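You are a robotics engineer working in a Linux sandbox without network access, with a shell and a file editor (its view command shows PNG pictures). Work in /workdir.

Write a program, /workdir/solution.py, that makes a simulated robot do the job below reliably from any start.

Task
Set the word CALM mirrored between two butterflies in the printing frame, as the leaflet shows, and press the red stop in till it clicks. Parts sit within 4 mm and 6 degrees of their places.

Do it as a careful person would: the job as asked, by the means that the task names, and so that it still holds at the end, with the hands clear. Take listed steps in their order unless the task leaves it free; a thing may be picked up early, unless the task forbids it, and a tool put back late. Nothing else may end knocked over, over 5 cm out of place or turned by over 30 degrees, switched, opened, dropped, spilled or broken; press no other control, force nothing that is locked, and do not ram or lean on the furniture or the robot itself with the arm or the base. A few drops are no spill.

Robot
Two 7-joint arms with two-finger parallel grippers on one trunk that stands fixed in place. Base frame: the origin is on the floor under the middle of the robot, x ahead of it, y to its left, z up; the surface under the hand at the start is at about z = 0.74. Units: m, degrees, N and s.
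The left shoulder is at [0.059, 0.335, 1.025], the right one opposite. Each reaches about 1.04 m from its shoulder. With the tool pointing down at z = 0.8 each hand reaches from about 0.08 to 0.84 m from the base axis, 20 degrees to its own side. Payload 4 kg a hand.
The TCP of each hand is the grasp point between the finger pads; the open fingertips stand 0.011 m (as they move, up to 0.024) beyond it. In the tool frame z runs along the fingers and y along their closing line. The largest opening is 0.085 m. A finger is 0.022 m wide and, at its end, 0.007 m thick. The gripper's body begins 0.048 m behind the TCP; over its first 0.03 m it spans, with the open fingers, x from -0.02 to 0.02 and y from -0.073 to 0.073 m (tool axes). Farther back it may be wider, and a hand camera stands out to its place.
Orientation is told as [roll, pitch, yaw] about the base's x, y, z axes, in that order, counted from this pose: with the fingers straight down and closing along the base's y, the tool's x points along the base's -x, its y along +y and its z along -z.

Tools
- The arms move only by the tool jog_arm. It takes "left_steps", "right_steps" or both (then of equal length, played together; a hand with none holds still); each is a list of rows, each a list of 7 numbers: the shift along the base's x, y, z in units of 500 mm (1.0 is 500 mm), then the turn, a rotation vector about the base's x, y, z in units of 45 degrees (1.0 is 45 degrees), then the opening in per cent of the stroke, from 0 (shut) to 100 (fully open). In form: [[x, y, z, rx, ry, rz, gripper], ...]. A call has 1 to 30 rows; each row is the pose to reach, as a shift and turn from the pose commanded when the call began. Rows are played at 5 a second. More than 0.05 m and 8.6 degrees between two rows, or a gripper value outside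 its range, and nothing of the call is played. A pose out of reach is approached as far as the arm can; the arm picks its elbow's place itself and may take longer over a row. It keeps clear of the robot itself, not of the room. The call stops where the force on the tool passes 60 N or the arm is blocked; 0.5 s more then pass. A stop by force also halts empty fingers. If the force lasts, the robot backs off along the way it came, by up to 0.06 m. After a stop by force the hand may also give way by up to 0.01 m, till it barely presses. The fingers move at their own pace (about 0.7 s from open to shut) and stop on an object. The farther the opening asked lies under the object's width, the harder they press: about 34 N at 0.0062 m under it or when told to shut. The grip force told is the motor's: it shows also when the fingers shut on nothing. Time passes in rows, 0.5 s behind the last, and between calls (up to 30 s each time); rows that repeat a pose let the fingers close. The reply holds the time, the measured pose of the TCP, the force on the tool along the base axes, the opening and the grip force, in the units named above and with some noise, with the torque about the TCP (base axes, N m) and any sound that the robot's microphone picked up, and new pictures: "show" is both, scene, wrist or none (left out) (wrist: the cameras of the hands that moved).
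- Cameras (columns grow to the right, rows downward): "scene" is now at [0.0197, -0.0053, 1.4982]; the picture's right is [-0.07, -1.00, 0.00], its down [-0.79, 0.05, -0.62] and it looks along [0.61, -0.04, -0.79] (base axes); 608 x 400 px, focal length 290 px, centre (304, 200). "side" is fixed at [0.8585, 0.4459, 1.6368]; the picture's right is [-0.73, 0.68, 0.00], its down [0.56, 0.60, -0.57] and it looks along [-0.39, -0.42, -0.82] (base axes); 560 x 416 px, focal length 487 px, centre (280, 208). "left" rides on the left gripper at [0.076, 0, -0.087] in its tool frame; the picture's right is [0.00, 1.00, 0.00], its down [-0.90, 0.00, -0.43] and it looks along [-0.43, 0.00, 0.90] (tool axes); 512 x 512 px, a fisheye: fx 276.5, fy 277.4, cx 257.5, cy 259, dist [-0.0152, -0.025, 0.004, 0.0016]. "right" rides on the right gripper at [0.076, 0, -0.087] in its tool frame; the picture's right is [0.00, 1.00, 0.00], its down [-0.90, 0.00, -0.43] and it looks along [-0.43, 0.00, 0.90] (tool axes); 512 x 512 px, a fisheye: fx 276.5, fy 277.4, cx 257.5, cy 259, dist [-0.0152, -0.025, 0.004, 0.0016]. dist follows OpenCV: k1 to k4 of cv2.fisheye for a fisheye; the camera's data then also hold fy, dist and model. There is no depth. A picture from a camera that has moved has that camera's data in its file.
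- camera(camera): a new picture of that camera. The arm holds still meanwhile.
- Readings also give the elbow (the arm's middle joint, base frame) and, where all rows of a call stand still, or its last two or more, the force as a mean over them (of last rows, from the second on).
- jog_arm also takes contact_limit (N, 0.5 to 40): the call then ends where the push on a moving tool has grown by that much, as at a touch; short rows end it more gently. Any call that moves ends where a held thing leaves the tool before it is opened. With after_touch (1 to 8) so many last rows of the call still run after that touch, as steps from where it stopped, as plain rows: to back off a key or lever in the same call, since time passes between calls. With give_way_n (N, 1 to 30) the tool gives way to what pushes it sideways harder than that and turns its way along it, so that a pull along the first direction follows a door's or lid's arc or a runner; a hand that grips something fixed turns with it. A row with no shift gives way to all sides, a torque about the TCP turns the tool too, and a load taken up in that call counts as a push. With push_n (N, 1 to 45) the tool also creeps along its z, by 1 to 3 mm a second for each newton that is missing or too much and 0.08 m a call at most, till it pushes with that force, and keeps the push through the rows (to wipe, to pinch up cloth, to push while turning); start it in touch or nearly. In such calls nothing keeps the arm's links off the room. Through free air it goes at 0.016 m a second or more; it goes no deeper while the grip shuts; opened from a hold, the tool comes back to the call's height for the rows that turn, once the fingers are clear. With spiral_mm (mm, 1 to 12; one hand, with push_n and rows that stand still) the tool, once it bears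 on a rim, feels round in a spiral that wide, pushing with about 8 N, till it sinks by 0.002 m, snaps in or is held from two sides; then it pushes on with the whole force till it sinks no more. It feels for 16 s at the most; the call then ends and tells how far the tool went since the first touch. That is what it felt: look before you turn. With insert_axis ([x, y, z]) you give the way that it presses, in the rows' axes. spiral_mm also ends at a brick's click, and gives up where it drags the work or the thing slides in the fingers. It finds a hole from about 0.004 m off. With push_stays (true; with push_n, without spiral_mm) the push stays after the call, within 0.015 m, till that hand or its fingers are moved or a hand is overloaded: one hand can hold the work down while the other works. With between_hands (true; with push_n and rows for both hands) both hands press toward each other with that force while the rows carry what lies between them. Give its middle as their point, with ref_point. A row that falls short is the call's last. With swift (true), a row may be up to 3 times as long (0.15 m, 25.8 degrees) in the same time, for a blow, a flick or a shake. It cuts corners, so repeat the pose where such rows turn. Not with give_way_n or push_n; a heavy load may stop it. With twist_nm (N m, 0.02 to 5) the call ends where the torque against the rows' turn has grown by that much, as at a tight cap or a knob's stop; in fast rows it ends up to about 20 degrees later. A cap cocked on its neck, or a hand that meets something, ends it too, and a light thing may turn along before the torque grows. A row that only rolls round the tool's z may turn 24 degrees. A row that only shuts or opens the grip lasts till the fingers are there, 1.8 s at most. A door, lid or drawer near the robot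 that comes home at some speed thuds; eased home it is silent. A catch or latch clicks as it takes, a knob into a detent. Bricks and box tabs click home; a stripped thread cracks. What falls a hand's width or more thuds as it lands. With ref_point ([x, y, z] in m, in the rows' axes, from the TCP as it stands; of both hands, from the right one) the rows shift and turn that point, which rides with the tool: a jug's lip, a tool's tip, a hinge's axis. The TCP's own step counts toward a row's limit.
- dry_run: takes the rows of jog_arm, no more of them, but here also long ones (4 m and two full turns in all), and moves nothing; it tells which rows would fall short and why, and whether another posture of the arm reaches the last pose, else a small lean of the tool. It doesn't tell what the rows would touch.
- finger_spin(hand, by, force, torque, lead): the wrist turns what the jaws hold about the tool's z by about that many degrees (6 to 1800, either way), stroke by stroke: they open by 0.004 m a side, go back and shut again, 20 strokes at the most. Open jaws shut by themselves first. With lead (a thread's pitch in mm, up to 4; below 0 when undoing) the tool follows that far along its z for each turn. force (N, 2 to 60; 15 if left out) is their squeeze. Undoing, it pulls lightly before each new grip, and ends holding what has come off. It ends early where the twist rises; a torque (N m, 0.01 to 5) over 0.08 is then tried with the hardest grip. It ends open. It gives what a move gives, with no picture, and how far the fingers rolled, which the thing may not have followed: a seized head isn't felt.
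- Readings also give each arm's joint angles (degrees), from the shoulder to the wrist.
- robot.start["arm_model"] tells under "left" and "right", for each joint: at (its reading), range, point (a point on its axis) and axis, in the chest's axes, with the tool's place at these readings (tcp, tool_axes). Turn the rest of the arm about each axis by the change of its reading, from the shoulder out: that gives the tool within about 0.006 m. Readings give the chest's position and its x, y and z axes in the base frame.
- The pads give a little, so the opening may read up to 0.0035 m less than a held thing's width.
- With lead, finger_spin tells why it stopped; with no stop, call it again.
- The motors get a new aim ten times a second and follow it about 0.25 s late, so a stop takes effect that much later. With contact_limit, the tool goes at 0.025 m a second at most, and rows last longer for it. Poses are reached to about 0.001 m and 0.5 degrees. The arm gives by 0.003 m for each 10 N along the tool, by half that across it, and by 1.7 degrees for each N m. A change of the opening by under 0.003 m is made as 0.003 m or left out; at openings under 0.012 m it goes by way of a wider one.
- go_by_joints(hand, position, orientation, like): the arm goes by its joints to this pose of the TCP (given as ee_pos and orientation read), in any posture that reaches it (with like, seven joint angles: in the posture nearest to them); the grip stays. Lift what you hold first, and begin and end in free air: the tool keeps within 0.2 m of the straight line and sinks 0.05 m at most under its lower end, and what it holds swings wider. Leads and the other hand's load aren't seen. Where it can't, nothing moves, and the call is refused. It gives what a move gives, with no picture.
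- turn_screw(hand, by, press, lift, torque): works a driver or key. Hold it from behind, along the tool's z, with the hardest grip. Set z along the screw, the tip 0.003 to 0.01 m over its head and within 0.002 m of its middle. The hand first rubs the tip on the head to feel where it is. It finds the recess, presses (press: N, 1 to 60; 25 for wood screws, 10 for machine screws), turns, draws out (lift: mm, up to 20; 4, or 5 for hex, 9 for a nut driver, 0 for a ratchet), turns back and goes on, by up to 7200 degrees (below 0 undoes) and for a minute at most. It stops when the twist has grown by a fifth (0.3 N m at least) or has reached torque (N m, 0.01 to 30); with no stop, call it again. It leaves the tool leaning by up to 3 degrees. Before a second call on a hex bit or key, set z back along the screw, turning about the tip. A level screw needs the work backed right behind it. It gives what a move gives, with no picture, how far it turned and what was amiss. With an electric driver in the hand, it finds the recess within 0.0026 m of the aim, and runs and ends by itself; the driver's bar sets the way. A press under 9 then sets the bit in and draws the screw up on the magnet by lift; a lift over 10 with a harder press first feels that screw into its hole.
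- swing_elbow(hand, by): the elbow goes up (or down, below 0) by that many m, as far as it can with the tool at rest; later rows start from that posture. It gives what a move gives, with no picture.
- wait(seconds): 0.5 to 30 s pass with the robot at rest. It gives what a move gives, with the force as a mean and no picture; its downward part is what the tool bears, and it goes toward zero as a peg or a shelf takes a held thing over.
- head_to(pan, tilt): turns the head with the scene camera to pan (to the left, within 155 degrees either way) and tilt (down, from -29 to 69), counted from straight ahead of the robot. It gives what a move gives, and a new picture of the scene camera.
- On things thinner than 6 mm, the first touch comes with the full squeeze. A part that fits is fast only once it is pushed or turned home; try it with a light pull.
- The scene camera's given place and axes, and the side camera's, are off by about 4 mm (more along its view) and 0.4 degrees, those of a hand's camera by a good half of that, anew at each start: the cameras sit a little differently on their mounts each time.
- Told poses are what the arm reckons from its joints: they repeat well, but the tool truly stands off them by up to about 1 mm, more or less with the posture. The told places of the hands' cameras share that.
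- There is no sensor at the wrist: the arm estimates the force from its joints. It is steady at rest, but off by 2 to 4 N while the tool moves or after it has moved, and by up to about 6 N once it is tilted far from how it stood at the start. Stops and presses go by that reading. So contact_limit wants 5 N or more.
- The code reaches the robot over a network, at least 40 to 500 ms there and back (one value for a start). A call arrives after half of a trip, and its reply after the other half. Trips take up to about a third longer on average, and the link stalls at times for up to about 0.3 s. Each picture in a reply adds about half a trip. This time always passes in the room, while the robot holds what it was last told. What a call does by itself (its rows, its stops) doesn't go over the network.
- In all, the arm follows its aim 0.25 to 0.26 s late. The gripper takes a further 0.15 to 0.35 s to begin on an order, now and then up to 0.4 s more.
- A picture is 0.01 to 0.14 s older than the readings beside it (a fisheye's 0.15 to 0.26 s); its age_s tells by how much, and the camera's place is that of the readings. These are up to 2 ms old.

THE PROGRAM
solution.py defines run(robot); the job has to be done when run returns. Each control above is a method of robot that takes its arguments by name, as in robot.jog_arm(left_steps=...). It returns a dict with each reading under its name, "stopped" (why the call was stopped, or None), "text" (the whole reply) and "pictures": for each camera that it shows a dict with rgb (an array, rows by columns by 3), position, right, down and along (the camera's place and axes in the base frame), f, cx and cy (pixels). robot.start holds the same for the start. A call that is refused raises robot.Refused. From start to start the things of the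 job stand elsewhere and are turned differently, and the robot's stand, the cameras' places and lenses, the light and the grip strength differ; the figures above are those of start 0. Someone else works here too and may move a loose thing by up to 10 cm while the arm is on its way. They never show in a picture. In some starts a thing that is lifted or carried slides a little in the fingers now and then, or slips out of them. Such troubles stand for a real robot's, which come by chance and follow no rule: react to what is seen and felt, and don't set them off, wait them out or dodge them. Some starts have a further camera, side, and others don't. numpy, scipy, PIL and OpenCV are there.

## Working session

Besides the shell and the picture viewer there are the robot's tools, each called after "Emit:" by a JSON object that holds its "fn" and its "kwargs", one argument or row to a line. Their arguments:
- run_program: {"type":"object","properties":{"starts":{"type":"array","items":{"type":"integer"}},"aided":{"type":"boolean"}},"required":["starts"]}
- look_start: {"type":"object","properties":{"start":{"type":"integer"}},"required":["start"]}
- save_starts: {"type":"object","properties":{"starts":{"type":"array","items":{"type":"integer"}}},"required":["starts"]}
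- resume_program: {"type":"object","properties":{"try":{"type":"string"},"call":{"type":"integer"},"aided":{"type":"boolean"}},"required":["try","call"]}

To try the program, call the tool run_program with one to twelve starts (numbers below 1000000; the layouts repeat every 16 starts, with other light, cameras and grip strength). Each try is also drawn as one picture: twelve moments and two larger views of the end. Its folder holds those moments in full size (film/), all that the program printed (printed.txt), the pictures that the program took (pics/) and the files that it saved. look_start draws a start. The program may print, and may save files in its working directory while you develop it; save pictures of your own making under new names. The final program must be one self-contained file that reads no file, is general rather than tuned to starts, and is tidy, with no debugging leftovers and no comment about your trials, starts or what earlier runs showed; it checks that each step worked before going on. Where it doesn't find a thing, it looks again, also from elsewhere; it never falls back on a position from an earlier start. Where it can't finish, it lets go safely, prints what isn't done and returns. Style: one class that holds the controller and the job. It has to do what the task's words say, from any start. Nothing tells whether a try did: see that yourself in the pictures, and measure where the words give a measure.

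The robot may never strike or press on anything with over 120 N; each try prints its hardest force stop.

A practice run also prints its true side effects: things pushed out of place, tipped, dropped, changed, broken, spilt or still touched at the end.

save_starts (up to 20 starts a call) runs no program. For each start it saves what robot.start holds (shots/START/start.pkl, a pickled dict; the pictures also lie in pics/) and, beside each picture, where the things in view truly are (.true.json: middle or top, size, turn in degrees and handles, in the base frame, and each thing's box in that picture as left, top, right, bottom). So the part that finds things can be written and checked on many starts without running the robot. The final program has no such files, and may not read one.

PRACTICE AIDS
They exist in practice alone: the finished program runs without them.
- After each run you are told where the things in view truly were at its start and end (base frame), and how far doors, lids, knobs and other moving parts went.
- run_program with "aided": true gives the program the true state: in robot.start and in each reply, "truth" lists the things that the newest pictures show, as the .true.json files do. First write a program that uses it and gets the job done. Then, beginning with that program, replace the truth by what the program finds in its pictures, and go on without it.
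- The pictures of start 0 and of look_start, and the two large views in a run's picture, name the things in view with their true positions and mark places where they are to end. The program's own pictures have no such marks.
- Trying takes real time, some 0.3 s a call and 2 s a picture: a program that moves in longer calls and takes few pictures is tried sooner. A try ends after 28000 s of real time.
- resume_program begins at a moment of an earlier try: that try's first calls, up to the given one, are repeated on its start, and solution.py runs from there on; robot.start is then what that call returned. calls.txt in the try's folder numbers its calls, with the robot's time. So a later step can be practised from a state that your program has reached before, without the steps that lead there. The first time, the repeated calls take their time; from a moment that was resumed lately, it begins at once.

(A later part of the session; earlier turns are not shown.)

```bash
cd /workdir && cat p1_head.py p2_vision.py
```

```text
"""Sets CALM, mirrored, between two butterflies in the printing frame and presses the red stop in.

Every thing is found by fitting its known shape to the edges in the hand cameras' pictures.
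A part that lies on its side, or that no hand can take straight to its place, is first set
down upright on a bare spot of the table.  The stop looks alike from both ends but clicks only
one way up, so it is turned over if it stays silent.  Units: metres and degrees, unless marked as mm.
"""
import itertools
from functools import lru_cache, partial
from types import SimpleNamespace as Record

import cv2
import numpy as np
from scipy import ndimage, sparse

MM = 0.001
X, Y, Z = np.eye(3)

# The robot.
SIDE = {"left": 1, "right": -1}
SHOULDER = {hand: np.array([0.06, side * 0.33, 1.025]) for hand, side in SIDE.items()}
PARKING = {hand: (0.38, side * 0.36, 1.0) for hand, side in SIDE.items()}
UPPER_ARM, FOREARM, WRIST_TO_TCP = 0.421, 0.314, 0.31
TOOL_DOWN = np.diag([-1.0, 1.0, -1.0])
CAMERA_AT = np.array([0.076, 0.0, -0.087])
CAMERA_AXES = np.array([[0.0, -0.9026, -0.4305], [1.0, 0.0, 0.0], [0.0, -0.4305, 0.9026]])
STROKE = 0.085
FINGER_WIDTH = 0.022
# Outline of one open fingertip as its hand's camera sees it (mm, tool axes): from, to, outward.
FINGER_OUTLINE = [((9.1, 44.0, 10.7), (9.1, 48.0, 10.7), (1, 0, 0)), ((6.0, 42.7, 10.7), (-7.0, 42.7, 10.7), (0, -1, 0)),
                  ((-11.0, 43.0, 7.0), (-11.0, 43.0, -16.0), (0, -1, 0)), ((11.0, 49.5, 7.5), (11.0, 49.6, 2.5), (0, 1, 0))]

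# The parts: x runs along the line, y up the letter, z out of the face; the origin is the body's middle.
WIDTH = {"butterfly": 0.034, "M": 0.031, "L": 0.020, "A": 0.027, "C": 0.024, "E": 0.022, "P": 0.026, "stop": 0.016}
DEPTH, TYPE_HEIGHT, RELIEF = 0.030, 0.023, 0.003
LINE = ("butterfly", "M", "L", "A", "C", "butterfly", "stop")
# The turns that bring each of a part's six faces up.
FACES = (0 * Z, 90 * X, 90 * Y, -90 * X, -90 * Y, 180 * X)

# The frame: the origin is the middle of its top, x runs toward the red mark, the label lies at -y.
FRAME_HALF = np.array([0.109, 0.040])
FRAME_HEIGHT = 0.020
SLOT_HALF = np.array([0.094, 0.0155])
SLOT_DEPTH = 0.010
LABEL = [(-45.2, -34.1), (45.2, -34.1), (45.2, -21.9), (-45.2, -21.9)]
MARK = [(78.7, -32.2), (93.3, -32.2), (86.0, -19.4)]

# The table, as high as it is told, and the boards on it.
TABLE, BOARD_HEIGHT = 0.74, 0.006
# The room kept free for the shelf at the table's left end: its half size, and how far ahead it begins.
SHELF_HALF, SHELF_FRONT = np.array([0.4, 0.4, 0.33]), 0.45

# The leaflet: the origin is the middle of its lower edge, y runs away from the reader.
LEAFLET_HALF, LEAFLET_HEIGHT, LEAFLET_LEAN = 0.21, 0.265, 0.55


def arc(x, y, a, b, first, last, count):
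    """Points on an ellipse."""
    return [(x + a * np.cos(t), y + b * np.sin(t)) for t in np.radians(np.linspace(first, last, count))]


def mirrored(half):
    """The closed outline of which one half is given."""
    return half + [(-x, y) for x, y in reversed(half) if x]


WING_EYE = [(10.9, 7.7), (9.3, 8.1), (7.6, 7.3), (6.5, 5.7), (6.5, 4.4), (8.0, 4.0), (9.7, 4.8), (10.9, 6.3)]
# The raised faces in mm: the outline, then its holes.
GLYPHS = {
    "butterfly": [mirrored([(0, -8.6), (1.6, -6.9), (3.8, -9.0), (6.2, -10.2), (7.9, -10.2), (9.2, -9.3), (9.9, -7.8),
                            (9.7, -6.0), (6.9, -1.2), (10.6, 1.1), (13.6, 4.5), (14.7, 7.0), (14.7, 9.0), (13.6, 10.7),
                            (11.3, 11.6), (8.9, 11.3), (2.0, 7.6), (0, 9.2)]),
                  WING_EYE, [(-x, y) for x, y in WING_EYE]],
    "M": [mirrored([(0, -7.4), (9.1, 4.2), (9.1, -11.9), (13.3, -11.9), (13.3, 11.9), (9.3, 11.9), (0, -0.2)])],
    "L": [[(7.8, 11.9), (3.7, 11.9), (3.7, -7.7), (-7.7, -7.7), (-7.7, -11.9), (7.8, -11.9)]],
    "A": [mirrored([(4.6, -6.6), (6.8, -11.9), (11.1, -11.9), (2.2, 11.9)]), [(0, 5.2), (3.0, -2.3), (-3.0, -2.3)]],
    "C": [arc(-0.4, 0, 10.3, 11.9, -139, 139, 17) + arc(-0.4, 0, 6.1, 7.6, 142, -142, 13)],
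    "E": [[(-8.8, 11.9), (-8.8, 7.7), (4.7, 7.7), (4.7, 2.1), (-6.8, 2.1), (-6.8, -2.1), (4.7, -2.1), (4.7, -7.7),
           (-8.8, -7.7), (-8.8, -11.9), (8.8, -11.9), (8.8, 11.9)]],
    "P": [arc(-0.8, 4.5, 9.9, 7.4, 90, 270, 11) + [(6.5, -2.9), (6.5, -11.9), (10.7, -11.9), (10.7, 11.9)],
          arc(-0.8, 4.5, 5.1, 3.2, 90, 270, 7) + [(6.4, 1.3), (6.4, 7.7)]],
}

# How the colour (r, g, b) changes across an edge, going outward; ANY takes every change.
ANY = (0.0, 0.0, 0.0)
INK_TO_WOOD = (1.0, 0.0, -0.6)
RED_TO_OTHER = (-1.0, 1.0, 0.0)
LABEL_TO_FRAME = (-0.5, -0.5, 0.0)
FRAME_TO_TABLE = (1.0, 0.0, -0.3)
DARK_TO_LIGHT = (0.4, 0.4, 0.2)

# Where a hand looks down from, at first and when a part is missing: x, distance from the frame's middle, twist.
SURVEYS = (((0.56, 0.08, 20), (0.70, 0.22, 20), (0.68, 0.40, 20), (0.52, 0.32, 60)),
           ((0.45, 0.42, 200), (0.45, 0.2, 200), (0.66, 0.1, 130), (0.66, 0.32, 130)),
           ((0.42, 0.05, 30), (0.42, 0.3, 30), (0.6, 0.55, 30), (0.76, 0.35, 30), (0.76, 0.12, 30)))


# ---------------------------------------------------------------- geometry

def unit(v):
    return v / (np.linalg.norm(v, axis=-1, keepdims=True) + 1e-12)


def turn(vector):
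    """The rotation matrix of a rotation vector in degrees."""
    return cv2.Rodrigues(np.radians(np.asarray(vector, float)))[0]


def turn_vector(matrix):
    return np.degrees(cv2.Rodrigues(np.ascontiguousarray(matrix))[0].ravel())


def rigid(axes=np.eye(3), origin=(0, 0, 0)):
    """A pose as a 4 x 4 matrix."""
    pose = np.eye(4)
    pose[:3, :3], pose[:3, 3] = axes, origin
    return pose


def inverse(pose):
    return rigid(pose[:3, :3].T, -pose[:3, :3].T @ pose[:3, 3])


def carry(pose, points):
    return points @ pose[:3, :3].T + pose[:3, 3]


def heading(vector):
    return np.degrees(np.arctan2(vector[1], vector[0]))


def grid(*axes):
    return np.stack(np.meshgrid(*axes, indexing="ij"), -1).reshape(-1, len(axes))


def relief(kind):
    return RELIEF if kind in GLYPHS else 0


def half_size(kind):
    """Half the size of a part's body, without its raised face."""
    return np.array([WIDTH[kind], DEPTH, TYPE_HEIGHT - relief(kind)]) / 2


def box_distance(points, pose, half):
    """How far points lie outside a box; negative inside."""
    over = np.abs(carry(inverse(pose), points)) - half
    return np.linalg.norm(np.maximum(over, 0), axis=-1) + np.minimum(over.max(-1), 0)


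def tip_length(gap):
    """How far the fingertips stand beyond the TCP: they swing on links."""
    return np.sqrt(0.0571 ** 2 - (gap / 2 - 0.005) ** 2) - 0.0327


# ---------------------------------------------------------------- cameras

def make_view(picture, mount=np.eye(4), gap=None):
    """A picture with its camera; gap is the opening of the hand that carries it."""
    left, _, right = np.linalg.svd(np.array([picture["right"], picture["down"], picture["along"]]).T)
    told = rigid(left @ right, picture["position"])
    return Record(image=np.asarray(picture["rgb"], np.float32), pose=told @ mount, gap=gap,
                  tool=told @ inverse(rigid(CAMERA_AXES, CAMERA_AT)), dist=picture.get("dist"),
                  focal=np.array([picture["f"], picture.get("fy", picture["f"])]),
                  centre=np.array([picture["cx"], picture["cy"]]))


def project(view, points):
    local = carry(inverse(view.pose), points)
    if view.dist is None:
        return view.centre + view.focal * local[..., :2] / np.maximum(local[..., 2:], 1e-6)
    radius = np.hypot(local[..., 0], local[..., 1]) + 1e-12
    angle = np.arctan2(radius, local[..., 2])
    bent = angle * np.polyval([*view.dist[::-1], 1.0], angle ** 2)
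    return view.centre + view.focal * local[..., :2] * (bent / radius)[..., None]


def sample(image, pixels, mode=cv2.INTER_LINEAR):
    """The picture's values at a table of pixels."""
    return cv2.remap(image, pixels.astype(np.float32), None, mode, borderMode=cv2.BORDER_REPLICATE)


def in_sight(view, pixels):
    """Which pixels lie in the picture and are not covered by the camera's own hand."""
    if not hasattr(view, "open"):
        view.open = np.zeros(view.image.shape[:2], np.uint8)
        view.open[3:-3, 3:-3] = 1
        if view.gap is not None:
            lens = cv2.circle(np.zeros_like(view.open), tuple(view.centre.astype(int)), 268, 1, -1)
            view.open &= lens
            inner, tip = view.gap / 2 - 0.4 * MM, tip_length(view.gap)
            boxes = [grid((-0.0115, 0.0115), (inner, inner + 0.009), (tip - 0.04, tip + 0.5 * MM)),
                     grid((-0.009, 0.009), (inner + 0.007, inner + 0.017), (tip - 0.04, tip - 0.008)),
                     grid((-0.02, 0.02), (inner + 0.003, 0.085), (-0.06, tip - 0.034))]
            for corners in boxes + [box * (1, -1, 1) for box in boxes]:
                outline = project(view, carry(view.tool, corners))
                cv2.fillConvexPoly(view.open, cv2.convexHull(outline.round().astype(np.int32)), 0)
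            view.open[int(view.centre[1] + 0.5 * view.focal[1]):] = 0
    column = np.clip(pixels[..., 0].round().astype(int), 0, view.open.shape[1] - 1)
    row = np.clip(pixels[..., 1].round().astype(int), 0, view.open.shape[0] - 1)
    return view.open[row, column] > 0


def hidden(view, points, covers):
    """Which points lie in or behind one of these boxes, each a pose and a half size."""
    behind = np.zeros(len(points), bool)
    for cover, half in covers:
        start = carry(inverse(cover), points)
        ray = carry(inverse(cover), view.pose[:3, 3]) - start + 1e-9
        ends = np.sort([(-half - start) / ray, (half - start) / ray], 0)
        behind |= np.maximum(ends[0].max(1), 0) < np.minimum(ends[1].min(1), 1)
    return behind


def flatten(view, xs, ys, z):
    """The picture laid on a level plane, indexed by x and y, and where it is valid."""
    pixels = project(view, grid(xs, ys, [z])).reshape(len(xs), len(ys), 2)
    return sample(view.image, pixels), in_sight(view, pixels)


# ---------------------------------------------------------------- shapes

def trace(polygon, pitch, hole=False):
    """Points along a polygon given in mm, with their directions and outward normals."""
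    corners = np.array(polygon, np.float32)
    if (cv2.contourArea(corners, oriented=True) > 0) == hole:
        corners = corners[::-1]
    corners = np.c_[corners * MM, np.zeros(len(corners))]
    sides = np.roll(corners, -1, 0) - corners
    ends = np.r_[0, np.cumsum(np.linalg.norm(sides, axis=1))]
    at = np.arange(pitch / 2, ends[-1], pitch)
    index = np.searchsorted(ends, at) - 1
    along = unit(sides)[index]
    return corners[index] + along * (at - ends[index])[:, None], along, np.cross(along, Z)


@lru_cache(None)
def part_model(kind, pitch):
    """The edges of a part's body, and the outline and mask of its raised face."""
    rounding, inset = np.multiply((0.4, 0) if kind in GLYPHS else (2.0, 0.27), MM)
    half = half_size(kind) - rounding - inset
    edges = []
    for axis, first, second in itertools.product(range(3), (-1, 1), (-1, 1)):
        along, one, other = np.eye(3)[axis], first * np.eye(3)[axis - 1], second * np.eye(3)[axis - 2]
        count = round(2 * half[axis] / pitch)
        edges += [((one + other + along * at) * half, along, one, other) for at in np.linspace(-1, 1, count + 2)[1:-1]]
    model = Record(rounding=rounding, edges=np.array(edges).transpose(1, 0, 2), top=half_size(kind)[2])
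    if kind in GLYPHS:
        rings = [trace(ring, 0.7 * pitch, hole=i > 0) for i, ring in enumerate(GLYPHS[kind])]
        model.glyph = [np.vstack(arrays) for arrays in zip(*rings)]
        model.mask = cv2.fillPoly(np.zeros((201, 201), np.uint8),
                                  [np.round((np.array(ring) * 5 + 100) * 16).astype(np.int32) for ring in GLYPHS[kind]], 1, shift=4)
    return model


def inked(model, points, slope):
    """Whether a ray from points on the body's top, rising with that slope, meets the raised face."""
    hit = False
    for height in (0, RELIEF / 3, 2 * RELIEF / 3, RELIEF):
        cell = np.clip((points[..., :2] + slope * height) * 5000 + 100.5, 0, 200).astype(int)
        hit = hit | (model.mask[cell[..., 1], cell[..., 0]] > 0)
    return hit


def part_edges(kind, eyes, pitch):
    """The edges of a part as seen from each of several eyes, all in the part's own axes."""
    model = part_model(kind, pitch)
    core, along, one, other = model.edges
    ray = unit(eyes[:, None] - core)
    facing = np.stack([(ray * one).sum(-1), (ray * other).sum(-1)])
    crease = facing.min(0) > 0
    across = unit(np.cross(along, ray))
    across *= np.sign((across * (one + other)).sum(-1, keepdims=True))
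    points = core + model.rounding * np.where(crease[..., None], unit(one + other), across)
    seen = (facing.max(0) > 0) & (~crease | (facing.min(0) > 0.2))
    if kind not in GLYPHS:
        colour = np.where(crease[..., None], ANY, RED_TO_OTHER)
        return Record(points=points, along=np.broadcast_to(along, points.shape), outward=across, colour=colour, seen=seen)
    slope = ray[..., :2] / np.maximum(ray[..., 2:], 0.05)
    seen &= ~((core[:, 2] > model.top - MM) & (ray[..., 2] > 0) & inked(model, points, slope))
    flat, tangent, normal = model.glyph
    ray = unit(eyes[:, None] - flat - Z * model.top)
    slope = ray[..., :2] / np.maximum(ray[..., 2:], 0.05)
    height = np.where((ray * normal).sum(-1, keepdims=True) > 0, 0, RELIEF)
    beside = (flat + normal * MM)[:, :2] - slope * height
    clear = (ray[..., 2] > 0.25) & ~inked(model, beside, slope)
    clear &= (np.abs(beside) < half_size(kind)[:2] + 0.5 * MM).all(-1)
    raised = flat + Z * (model.top + height)
    joined = np.concatenate([points, raised], 1)
    colour = np.vstack([np.tile(ANY, (len(core), 1)), np.tile(INK_TO_WOOD, (len(flat), 1))])
    return Record(points=joined, along=np.broadcast_to(np.vstack([along, tangent]), joined.shape),
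                  outward=np.concatenate([across, np.broadcast_to(normal, raised.shape)], 1),
                  colour=np.broadcast_to(colour, joined.shape), seen=np.concatenate([seen, clear], 1))


def frame_edges(eye):
    """The frame's label and mark, and the edges of its top that stand against the table."""
    rim = trace(grid((-1, 1), (-1, 1))[[0, 2, 3, 1]] * FRAME_HALF / MM, 4 * MM)
    keep = ((np.abs(rim[0][:, :2]) < FRAME_HALF - 8 * MM).any(1)) & ((unit(eye - rim[0]) * rim[2]).sum(1) < -0.03)
    pieces = [(trace(LABEL, 2 * MM), LABEL_TO_FRAME), (trace(MARK, 1.5 * MM), RED_TO_OTHER),
              ([array[keep] for array in rim], FRAME_TO_TABLE)]
    return [np.vstack(arrays) for arrays in zip(*[(*piece, np.tile(colour, (len(piece[0]), 1))) for piece, colour in pieces])]


def finger_edges():
    """The outline of the open fingertips as the hand's camera sees it, in the tool's axes."""
    lines = []
    for first, last, outward in FINGER_OUTLINE:
        points = np.linspace(first, last, 8) * MM
        for flip in ((1, 1, 1), (1, -1, 1)):
            lines += [(point * flip, unit(points[-1] - points[0]) * flip, np.multiply(outward, flip), DARK_TO_LIGHT) for point in points]
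< truncated lines 312-379 >
...@ step) / (0.35 * reach)) ** 2)
            step = np.linalg.solve(matrix + slopes.T * robust @ slopes, vector + slopes.T * robust @ offsets)
        pose = pose @ rigid(turn(step[3:6]), step[:3] * MM)
    return pose


def support(views, kind, pose, covers=()):
    """How well (0 to 1) the views bear out a thing's edges, and the share of plain and of coloured edges in that."""
    hits, coloured = [np.zeros(0)], [np.zeros(0, bool)]
    for view in views:
        edges = visible_edges(view, kind, pose, covers)
        if len(edges[0]):
            offset, weight, _ = measure_edges(view, *edges, 2)
            hits.append(weight * np.exp(-(offset / 1.1) ** 2))
            coloured.append(edges[3].any(1))
    hits, coloured = np.concatenate(hits), np.concatenate(coloured)
    return Record(all=hits.sum() / (len(hits) + 5), plain=hits[~coloured].sum() / ((~coloured).sum() + 3),
                  coloured=hits[coloured].sum() / (coloured.sum() + 3))


def face_match(view, kind, pose):
    """How well (-1 to 1) a block's face shows its glyph, and how squarely (0 to 1) the view sees that face."""
    model, half = part_model(kind, 2 * MM), half_size(kind)
    points = grid(np.arange(-half[0] + MM, half[0] - 0.9 * MM, MM), np.arange(-half[1] + MM, half[1] - 0.9 * MM, MM), [half[2]])
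    ray = unit(carry(inverse(pose), view.pose[:3, 3]) - points)
    pixels = project(view, carry(pose, points))
    keep = in_sight(view, pixels)
    if ray[:, 2].mean() < 0.3 or keep.mean() < 0.6:
        return 0.0, 0.0
    wood = ~inked(model, points, ray[:, :2] / ray[:, 2:])[keep]
    colour = np.log(sample(view.image, pixels[None, keep])[0] + 8)
    return correlation(wood * 1.0, colour[:, 0] - 0.65 * colour[:, 2]), ray[:, 2].mean()


def correlation(a, b):
    a, b = a - a.mean(), b - b.mean()
    return a @ b / np.sqrt((a @ a + 1e-6) * (b @ b + 0.03 ** 2 * len(b)))


def is_red(views, point):
    """Whether the thing at a point looks red, apart from a glint on it."""
    points = point + grid((-5, 5), (-5, 5), (-6, 0, 6)) * MM
    colours = [sample(view.image, project(view, points)[None])[0] + 8 for view in views if in_sight(view, project(view, point))]
    return bool(colours) and np.median([np.percentile(colour[:, 0] / colour[:, 1], 75) for colour in colours]) > 1.58


def judge(views, kind, pose, covers=()):
    """A part with a score (0 to 1) for how well it explains the views, and whether its glyph was read."""
    edges = support(views, kind, pose, covers)
    if is_red(views, pose[:3, 3]) == (kind in GLYPHS):
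        return Record(kind=kind, pose=pose, score=0.0, read=False)
    if kind not in GLYPHS:
        return Record(kind=kind, pose=pose, score=0.75 * edges.coloured + 0.25 * edges.plain, read=edges.coloured > 0.55)
    matches, squarely = np.array([face_match(view, kind, pose) for view in views]).T
    weight = squarely ** 2
    if not weight.any():
        return Record(kind=kind, pose=pose, score=0.75 * edges.plain, read=False)
    glyph = matches @ weight / weight.sum()
    share = 0.7 * min(1.0, weight.sum() / 0.3)
    score = share * (0.7 * glyph + 0.3 * edges.coloured) + (1 - share) * edges.plain
    return Record(kind=kind, pose=pose, score=score, read=glyph > 0.68 and weight.sum() > 0.2)


# ---------------------------------------------------------------- searching

@lru_cache(None)
def resting_poses(kind):
    """The ways in which a part can lie: axes, and the height of its middle over the ground."""
    faces = [turn(face) for face in FACES[:6 if kind in GLYPHS else 3]]
    leans = [np.eye(3)] + [turn(18 * turn(a * Z) @ X) for a in range(0, 360, 60)]
    axes, heights = [], []
    for i, face in enumerate(faces):
        for lean in leans if i == 0 or kind not in GLYPHS else leans[:1]:
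            for yaw in range(0, 360 if kind in GLYPHS else 180, 10):
                axes.append(lean @ turn(yaw * Z) @ face)
                heights.append(np.abs(face[2]) @ half_size(kind) + (RELIEF if face[2, 2] < -0.5 else 0))
    return np.array(axes), np.array(heights)


def edge_maps(image, valid):
    """Unit gradients of a flattened picture: for plain edges (as doubled angles), for ink and for red."""
    logs = cv2.GaussianBlur(np.log(image + 8), (0, 0), 0.9)
    gx, gy = np.gradient(logs, axis=(0, 1))
    mix = np.array([[0.33, 0.33, 0.33], [1.3, 0, -1.3]], np.float32).T
    ax, ay = gx @ mix, gy @ mix
    energy = (ax ** 2 + ay ** 2).sum(-1) + 0.03 ** 2
    maps = [(ax ** 2 - ay ** 2).sum(-1) / energy, 2 * (ax * ay).sum(-1) / energy]
    for colour in (INK_TO_WOOD, RED_TO_OTHER):
        size = np.sqrt((gx @ colour) ** 2 + (gy @ colour) ** 2 + 0.05 ** 2)
        maps += [gx @ colour / size, gy @ colour / size]
    return np.array(maps, np.float32) * cv2.erode(valid.astype(np.uint8), np.ones((3, 3)))


def search_parts(views, spot, ground, kinds, covers=(), span=12, keep=3):
    """Tries every resting pose of these kinds around a spot and gives the best fit of each kind, best first."""
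    cell, radius = 1.5 * MM, 24
    centre, size, shifts = np.r_[spot[:2], ground + 0.012], 2 * radius + 1, 2 * span + 1
    steps = np.arange(-radius - span, radius + span + 1) * cell
    views = [view for view in views if in_sight(view, project(view, centre))]
    stacks = []
    for view in views:
        maps = edge_maps(*flatten(view, centre[0] + steps, centre[1] + steps, centre[2]))
        stacks.append(np.lib.stride_tricks.sliding_window_view(maps, (shifts, shifts), (1, 2)).reshape(-1, shifts ** 2))
    found = []
    for kind in kinds if views else ():
        axes, heights = resting_poses(kind)
        origins = np.c_[np.zeros((len(axes), 2)), heights - 0.012]
        total = weight = 0
        for view, stack in zip(views, stacks):
            eye = view.pose[:3, 3] - centre
            edges = part_edges(kind, np.einsum("hji,hj->hi", axes, eye - origins), 4 * MM)
            points, along, outward = (a @ axes.transpose(0, 2, 1) for a in (edges.points, edges.along, edges.outward))
            ray = points + origins[:, None] - eye
            index = np.clip(np.round((eye - ray * eye[2] / ray[..., 2:])[..., :2] / cell) + radius, 0, size - 1).astype(int)
            normal = np.cross(along, ray)
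            normal = unit(normal[..., :2] * np.sign((normal * outward).sum(-1, keepdims=True)))[edges.seen]
            coloured = edges.colour.any(-1)[edges.seen]
            doubled = np.c_[normal[:, 0] ** 2 - normal[:, 1] ** 2, 2 * normal[:, 0] * normal[:, 1]]
            layer = np.where(coloured, 2 if kind in GLYPHS else 4, 0)[:, None] + (0, 1)
            columns = layer * size ** 2 + (index[edges.seen] @ (size, 1))[:, None]
            template = sparse.csr_matrix((np.where(coloured[:, None], normal, doubled).astype(np.float32).ravel(), columns.ravel(),
                                          np.r_[0, 2 * np.cumsum(edges.seen.sum(1))]), (len(axes), len(stack)))
            total = total + ndimage.maximum_filter((template @ stack).reshape(-1, shifts, shifts), (1, 2, 2))
            weight = weight + edges.seen.sum(1)
        total = total.reshape(len(axes), -1) / (weight[:, None] + 25 * len(views))
        merit, fits = total.max(1), []
        for _ in range(keep):
            best = merit.argmax()
            shift = (np.array(divmod(total[best].argmax(), shifts)) - span - 0.5) * cell
            pose = fit_pose(views, kind, rigid(axes[best], centre + origins[best] + np.r_[shift, 0]), covers=covers)
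            fits.append(judge(views, kind, pose, covers))
            merit[np.einsum("hij,ij->h", axes, axes[best]) > 2.85] = -1
        found.append(max(fits, key=lambda fit: fit.score))
    return sorted(found, key=lambda fit: -fit.score)


def scan_pattern(view, channel, points, values, yaws, xs, ys):
    """Finds a pattern of light and dark points on a grid of level places and turns: its pose and correlation."""
    cell = xs[1] - xs[0]
    pad = int(np.linalg.norm(points[:, :2], axis=1).max() / cell) + 2
    layers = {}
    for z in np.unique(points[:, 2]):
        image, valid = flatten(view, xs[0] + np.arange(-pad, len(xs) + pad) * cell, ys[0] + np.arange(-pad, len(ys) + pad) * cell, z)
        shade = cv2.GaussianBlur(np.log(image[..., channel] + 25), (0, 0), 0.6)
        layers[z] = np.where(valid, shade, shade[valid].mean() if valid.any() else 0)
    values, best = unit(values - values.mean()).astype(np.float32), (-1.0, None)
    for yaw in yaws:
        product, total, squares = np.zeros((3, len(xs), len(ys)), np.float32)
        for (i, j, _), z, value in zip(np.round(points @ turn(yaw * Z).T / cell).astype(int) + pad, points[:, 2], values):
            window = layers[z][i:i + len(xs), j:j + len(ys)]
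            product += value * window
            total += window
            squares += window * window
        score = product / np.sqrt(np.maximum(squares - total ** 2 / len(values), 0) + 0.1 ** 2 * len(values))
        i, j = np.unravel_index(score.argmax(), score.shape)
        best = max(best, (float(score[i, j]), rigid(turn(yaw * Z), (xs[i], ys[j], 0))), key=lambda pair: pair[0])
    return best[1], best[0]


def scan_frame(view, table, xs, ys):
    """The frame's rough pose in one view: a dark body with a light label and mark, on a light table."""
    body = np.vstack([grid(np.linspace(-100, 100, 15), (22, 33)), grid((-100, -80, -60, 58, 70, 102), (-33, -22)),
                      grid((-102, 102), (-10, 0, 10))])
    light = np.vstack([grid(np.linspace(-41, 41, 12), [-28]), [(86, -28)] * 3])
    around = np.vstack([grid(np.linspace(-100, 100, 12), (-55, 55)), grid((-124, 124), (-30, -10, 10, 30))])
    points = np.vstack([body, light, around]) * MM
    values = np.r_[[0.0] * len(body), [1.0] * len(light), [0.8] * len(around)]
    pose, score = scan_pattern(view, 0, np.c_[points, np.full(len(points), table + FRAME_HEIGHT)], values, range(0, 360, 4), xs, ys)
    return rigid(origin=Z * (table + FRAME_HEIGHT)) @ pose, score


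def scan_leaflet(view, table, xs, ys):
    """The leaflet's rough pose in one view: white margins round its dark pictures, over the table."""
    dark = np.vstack([grid(np.linspace(20, 180, 8), (20, 66)), [(-165, 45), (-165, 66), (-130, 72), (-40, 22), (-70, 20), (-45, 56)],
                      grid((-180, -160, -140, -120), [208])])
    white = np.vstack([grid(np.linspace(-200, 200, 14), [4]), grid((-200, -188, -14, -4), (20, 45, 66)),
                       grid((-180, -160, -140, -120), (180, 245)), grid((120, 160, 195), [280])])
    below = grid(np.linspace(-200, 200, 14), [-12])
    flat = np.vstack([dark, white, below]) * MM
    rise = np.maximum(flat[:, 1], 0) / np.hypot(1, LEAFLET_LEAN)
    points = np.c_[flat[:, 0], rise * LEAFLET_LEAN + np.minimum(flat[:, 1], 0), table + rise]
    values = np.r_[[0.0] * len(dark), [1.0] * len(white), [0.6] * len(below)]
    pose, score = scan_pattern(view, 2, points, values, range(-136, -43, 2), xs, ys)
    return rigid(origin=Z * table) @ pose, score


def scan_table_end(view, table):
    """How far to the left the table ends: there the plainest long edge runs straight ahead."""
    xs, ys = np.arange(0.32, 0.9, 0.005), np.arange(0.3, 0.8, 0.003)
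    image, valid = flatten(view, xs, ys, table)
    change = np.linalg.norm(ndimage.gaussian_filter(np.log(image + 10), (1, 1.5, 0), order=(0, 1, 0)), axis=-1)
    return ys[np.percentile(ndimage.maximum_filter1d(change * valid, 3, axis=1), 45, axis=0).argmax()]


def fit_mount(views):
    """How a hand's camera sits off its told place, from the open fingertips in its views, and their support."""
    told = rigid(CAMERA_AXES, CAMERA_AT)
    views = [Record(**{**vars(view), "pose": told}) for view in views]
    starts = [rigid(origin=shift * MM) for shift in np.vstack([np.zeros(3), 3 * CAMERA_AXES.T, -3 * CAMERA_AXES.T])]
    fits = [fit_pose(views, "fingers", start, (12, 8, 5, 3, 2, 1.5), (6, 6, 6, 0.05, 0.05, 0.2)) for start in starts]
    scores = [support(views, "fingers", fit).all for fit in fits]
    return inverse(fits[np.argmax(scores)] @ told) @ told, max(scores)


def find_spots(views, table, xs, ys, covers, least):
    """Places where something small stands out from all that lies around it, the plainest first."""
    cell = xs[1] - xs[0]
    ring = np.round(np.array(arc(0, 0, 0.032, 0.032, 0, 337.5, 16)) / cell).astype(int)
    mix = np.array([[0.33, 0.33, 0.33], [1.4, 0, -1.4], [1.4, -1.4, 0]], np.float32).T
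    total, weight = np.zeros((2, len(xs), len(ys)))
    for view in views:
        image, valid = flatten(view, xs, ys, table + 0.014)
        colour = cv2.GaussianBlur(np.log(image + 10), (0, 0), 0.7) @ mix
        contrast = np.sort([np.linalg.norm(colour - np.roll(colour, shift, (0, 1)), axis=-1) for shift in ring], 0)[2]
        points = grid(xs, ys, [table + 0.014])
        valid &= ~hidden(view, points, covers).reshape(valid.shape)
        share = ndimage.binary_erosion(valid, iterations=2) * unit(view.pose[:3, 3] - points)[:, 2].reshape(valid.shape) ** 4
        total += share * np.minimum(contrast, 0.35)
        weight += share
    merit = ndimage.gaussian_filter(total / (weight + 0.03), 0.0065 / cell)
    peaks = np.argwhere((merit == ndimage.maximum_filter(merit, int(0.032 / cell))) & (merit > least))
    return [np.array([xs[i], ys[j], table + 0.014]) for i, j in sorted(peaks, key=lambda peak: -merit[tuple(peak)])]


def ground_colours(views, centre, radius):
    """Points on a level disc, and for each view how much redder than the table they look (nan where it doesn't show them)."""
    disc = centre + radius / 15 * np.array([cell for cell in grid(range(-15, 16), range(-15, 16), [0]) if cell @ cell <= 225])
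    points, found = np.vstack([disc, centre + 0.02 * grid(range(-12, 13), range(-12, 13), [0])]), []
    for view in views:
        pixels = project(view, points)
        colour = np.log(sample(cv2.blur(view.image, (5, 5)), pixels[None])[0] + 8)
        warmth = np.where(in_sight(view, pixels), colour[:, 0] - colour[:, 2], np.nan)
        if np.isfinite(warmth[len(disc):]).any():
            found.append(warmth[:len(disc)] - np.nanpercentile(warmth[len(disc):], 75))
    return disc, np.reshape(found, (-1, len(disc)))


def find_board(views, centre):
    """The box of the piece of board that lies near a point on the table, if any does."""
    disc, warmth = ground_colours(views, centre + Z * BOARD_HEIGHT, 0.055)
    grey = (warmth < -0.2).sum(0) > (warmth >= -0.2).sum(0)
    if grey.sum() < 25:
        return None
    middle, size, yaw = cv2.minAreaRect(disc[grey, :2].astype(np.float32))
    return rigid(turn(yaw * Z), (*middle, centre[2])), np.array([size[0] / 2 + 0.003, size[1] / 2 + 0.003, BOARD_HEIGHT])


def clutter(views, centre):
    """The share of the ground round a point that doesn't look like bare table."""
    shares = [np.mean(np.abs(warmth) > 0.2) for warmth in ground_colours(views, centre, 0.04)[1] if np.isfinite(warmth).mean() > 0.9]
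    return np.median(shares) if shares else 0.2
```

```bash
cd /workdir && sed -n 215,290p p2_vision.py
```

```text
        for flip in ((1, 1, 1), (1, -1, 1)):
            lines += [(point * flip, unit(points[-1] - points[0]) * flip, np.multiply(outward, flip), DARK_TO_LIGHT) for point in points]
    return list(np.array(lines).transpose(1, 0, 2))


def visible_edges(view, kind, pose, covers=()):
    """A thing's edges that the view shows: points, directions, outward normals and colour changes."""
    eye = carry(inverse(pose), view.pose[:3, 3])
    if kind == "fingers":
        points, along, outward, colour = finger_edges()
    elif kind == "frame":
        points, along, outward, colour = frame_edges(eye)
    else:
        edges = part_edges(kind, eye[None], 2 * MM)
        points, along, outward, colour = (a[edges.seen] for a in (edges.points, edges.along, edges.outward, edges.colour))
    points, along, outward = carry(pose, points), along @ pose[:3, :3].T, outward @ pose[:3, :3].T
    keep = (in_sight(view, project(view, points)) | (kind == "fingers")) & ~hidden(view, points, covers)
    return points[keep], along[keep], outward[keep], colour[keep]


# ---------------------------------------------------------------- fitting

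def measure_edges(view, points, along, outward, colour, reach):
    """Looks across each edge for the colour change: its offset in pixels, its strength, and the offset's slope in space."""
    pixels = project(view, points)
    slope = np.stack([(project(view, points + 1e-4 * axis) - pixels) / 1e-4 for axis in np.eye(3)], -1)
    tangent = unit(np.einsum("nij,nj->ni", slope, along))
    normal = tangent[:, ::-1] * (-1, 1)
    normal *= np.where(np.einsum("ni,nij,nj->n", normal, slope, outward) < 0, -1, 1)[:, None]
    steps = np.arange(-reach - 1.5, reach + 1.51, 0.5)
    line = pixels[:, None] + normal[:, None] * steps[:, None]
    profile = sum(sample(view.image, line + k * tangent[:, None], cv2.INTER_CUBIC) for k in (-1, 0, 1)) / 3
    profile = ndimage.gaussian_filter1d(profile, 1.0, axis=1)
    change = (profile[:, 2:] - profile[:, :-2]) / (profile.mean((1, 2)) + 15)[:, None, None]
    plain = np.sqrt(change.mean(-1) ** 2 + 2 * (change[..., 0] - change[..., 2]) ** 2)
    strength = np.where(colour.any(1)[:, None], np.einsum("nsc,nc->ns", change, colour), plain)
    before, peak, after = strength[:, :-2], strength[:, 1:-1], strength[:, 2:]
    steps = steps[2:-2]
    merit = np.sqrt(np.maximum(peak, 0)) * (peak >= before) * (peak > after) * np.exp(-(steps / (reach + 0.5)) ** 2)
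    rows, best = np.arange(len(points)), merit.argmax(1)
    before, peak, after = before[rows, best], peak[rows, best], after[rows, best]
    offset = steps[best] + 0.25 * np.clip((after - before) / np.maximum(2 * peak - before - after, 1e-6), -1, 1)
    weight = (merit[rows, best] > 0) * peak ** 2 / (peak ** 2 + 0.03 ** 2)
    return offset, weight, np.einsum("ni,nij->nj", normal, slope)


def fit_pose(views, kind, pose, reaches=(5, 4, 3, 2, 1.5, 1.5), leeway=(8, 8, 8, 20, 20, 20), covers=()):
    """Moves a thing onto its edges in the views; leeway tells how far (mm, degrees) it may be off along its axes.

    A seventh unknown takes up how far blur makes the light side of each edge spread.
    """
    start, prior = pose, np.diag(1 / np.square([*leeway, 0.5]))
    for reach in reaches:
        moved = inverse(start) @ pose
        matrix, vector = prior.copy(), -prior @ np.r_[moved[:3, 3] / MM, turn_vector(moved[:3, :3]), 0]
        slopes, offsets, weights = [], [], []
        for view in views:
            edges = visible_edges(view, kind, pose, covers)
            if len(edges[0]):
                offset, weight, slope = measure_edges(view, *edges, reach)
                twist = np.cross(edges[0] - pose[:3, 3], slope)
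                slopes.append(np.hstack([slope @ pose[:3, :3] * MM, np.radians(twist @ pose[:3, :3]), np.sign(edges[3].sum(1, keepdims=True))]))
                offsets.append(offset)
                weights.append(weight * np.where(edges[3].any(1), 1.0, 0.5))
        if not slopes:
            break
        slopes, offsets, weights = np.vstack(slopes), np.concatenate(offsets), np.concatenate(weights)
        step = np.zeros(7)
        for _ in range(4):
            robust = weights / (1 + ((offsets - slopes @ step) / (0.35 * reach)) ** 2)
            step = np.linalg.solve(matrix + slopes.T * robust @ slopes, vector + slopes.T * robust @ offsets)
        pose = pose @ rigid(turn(step[3:6]), step[:3] * MM)
    return pose


def support(views, kind, pose, covers=()):
```

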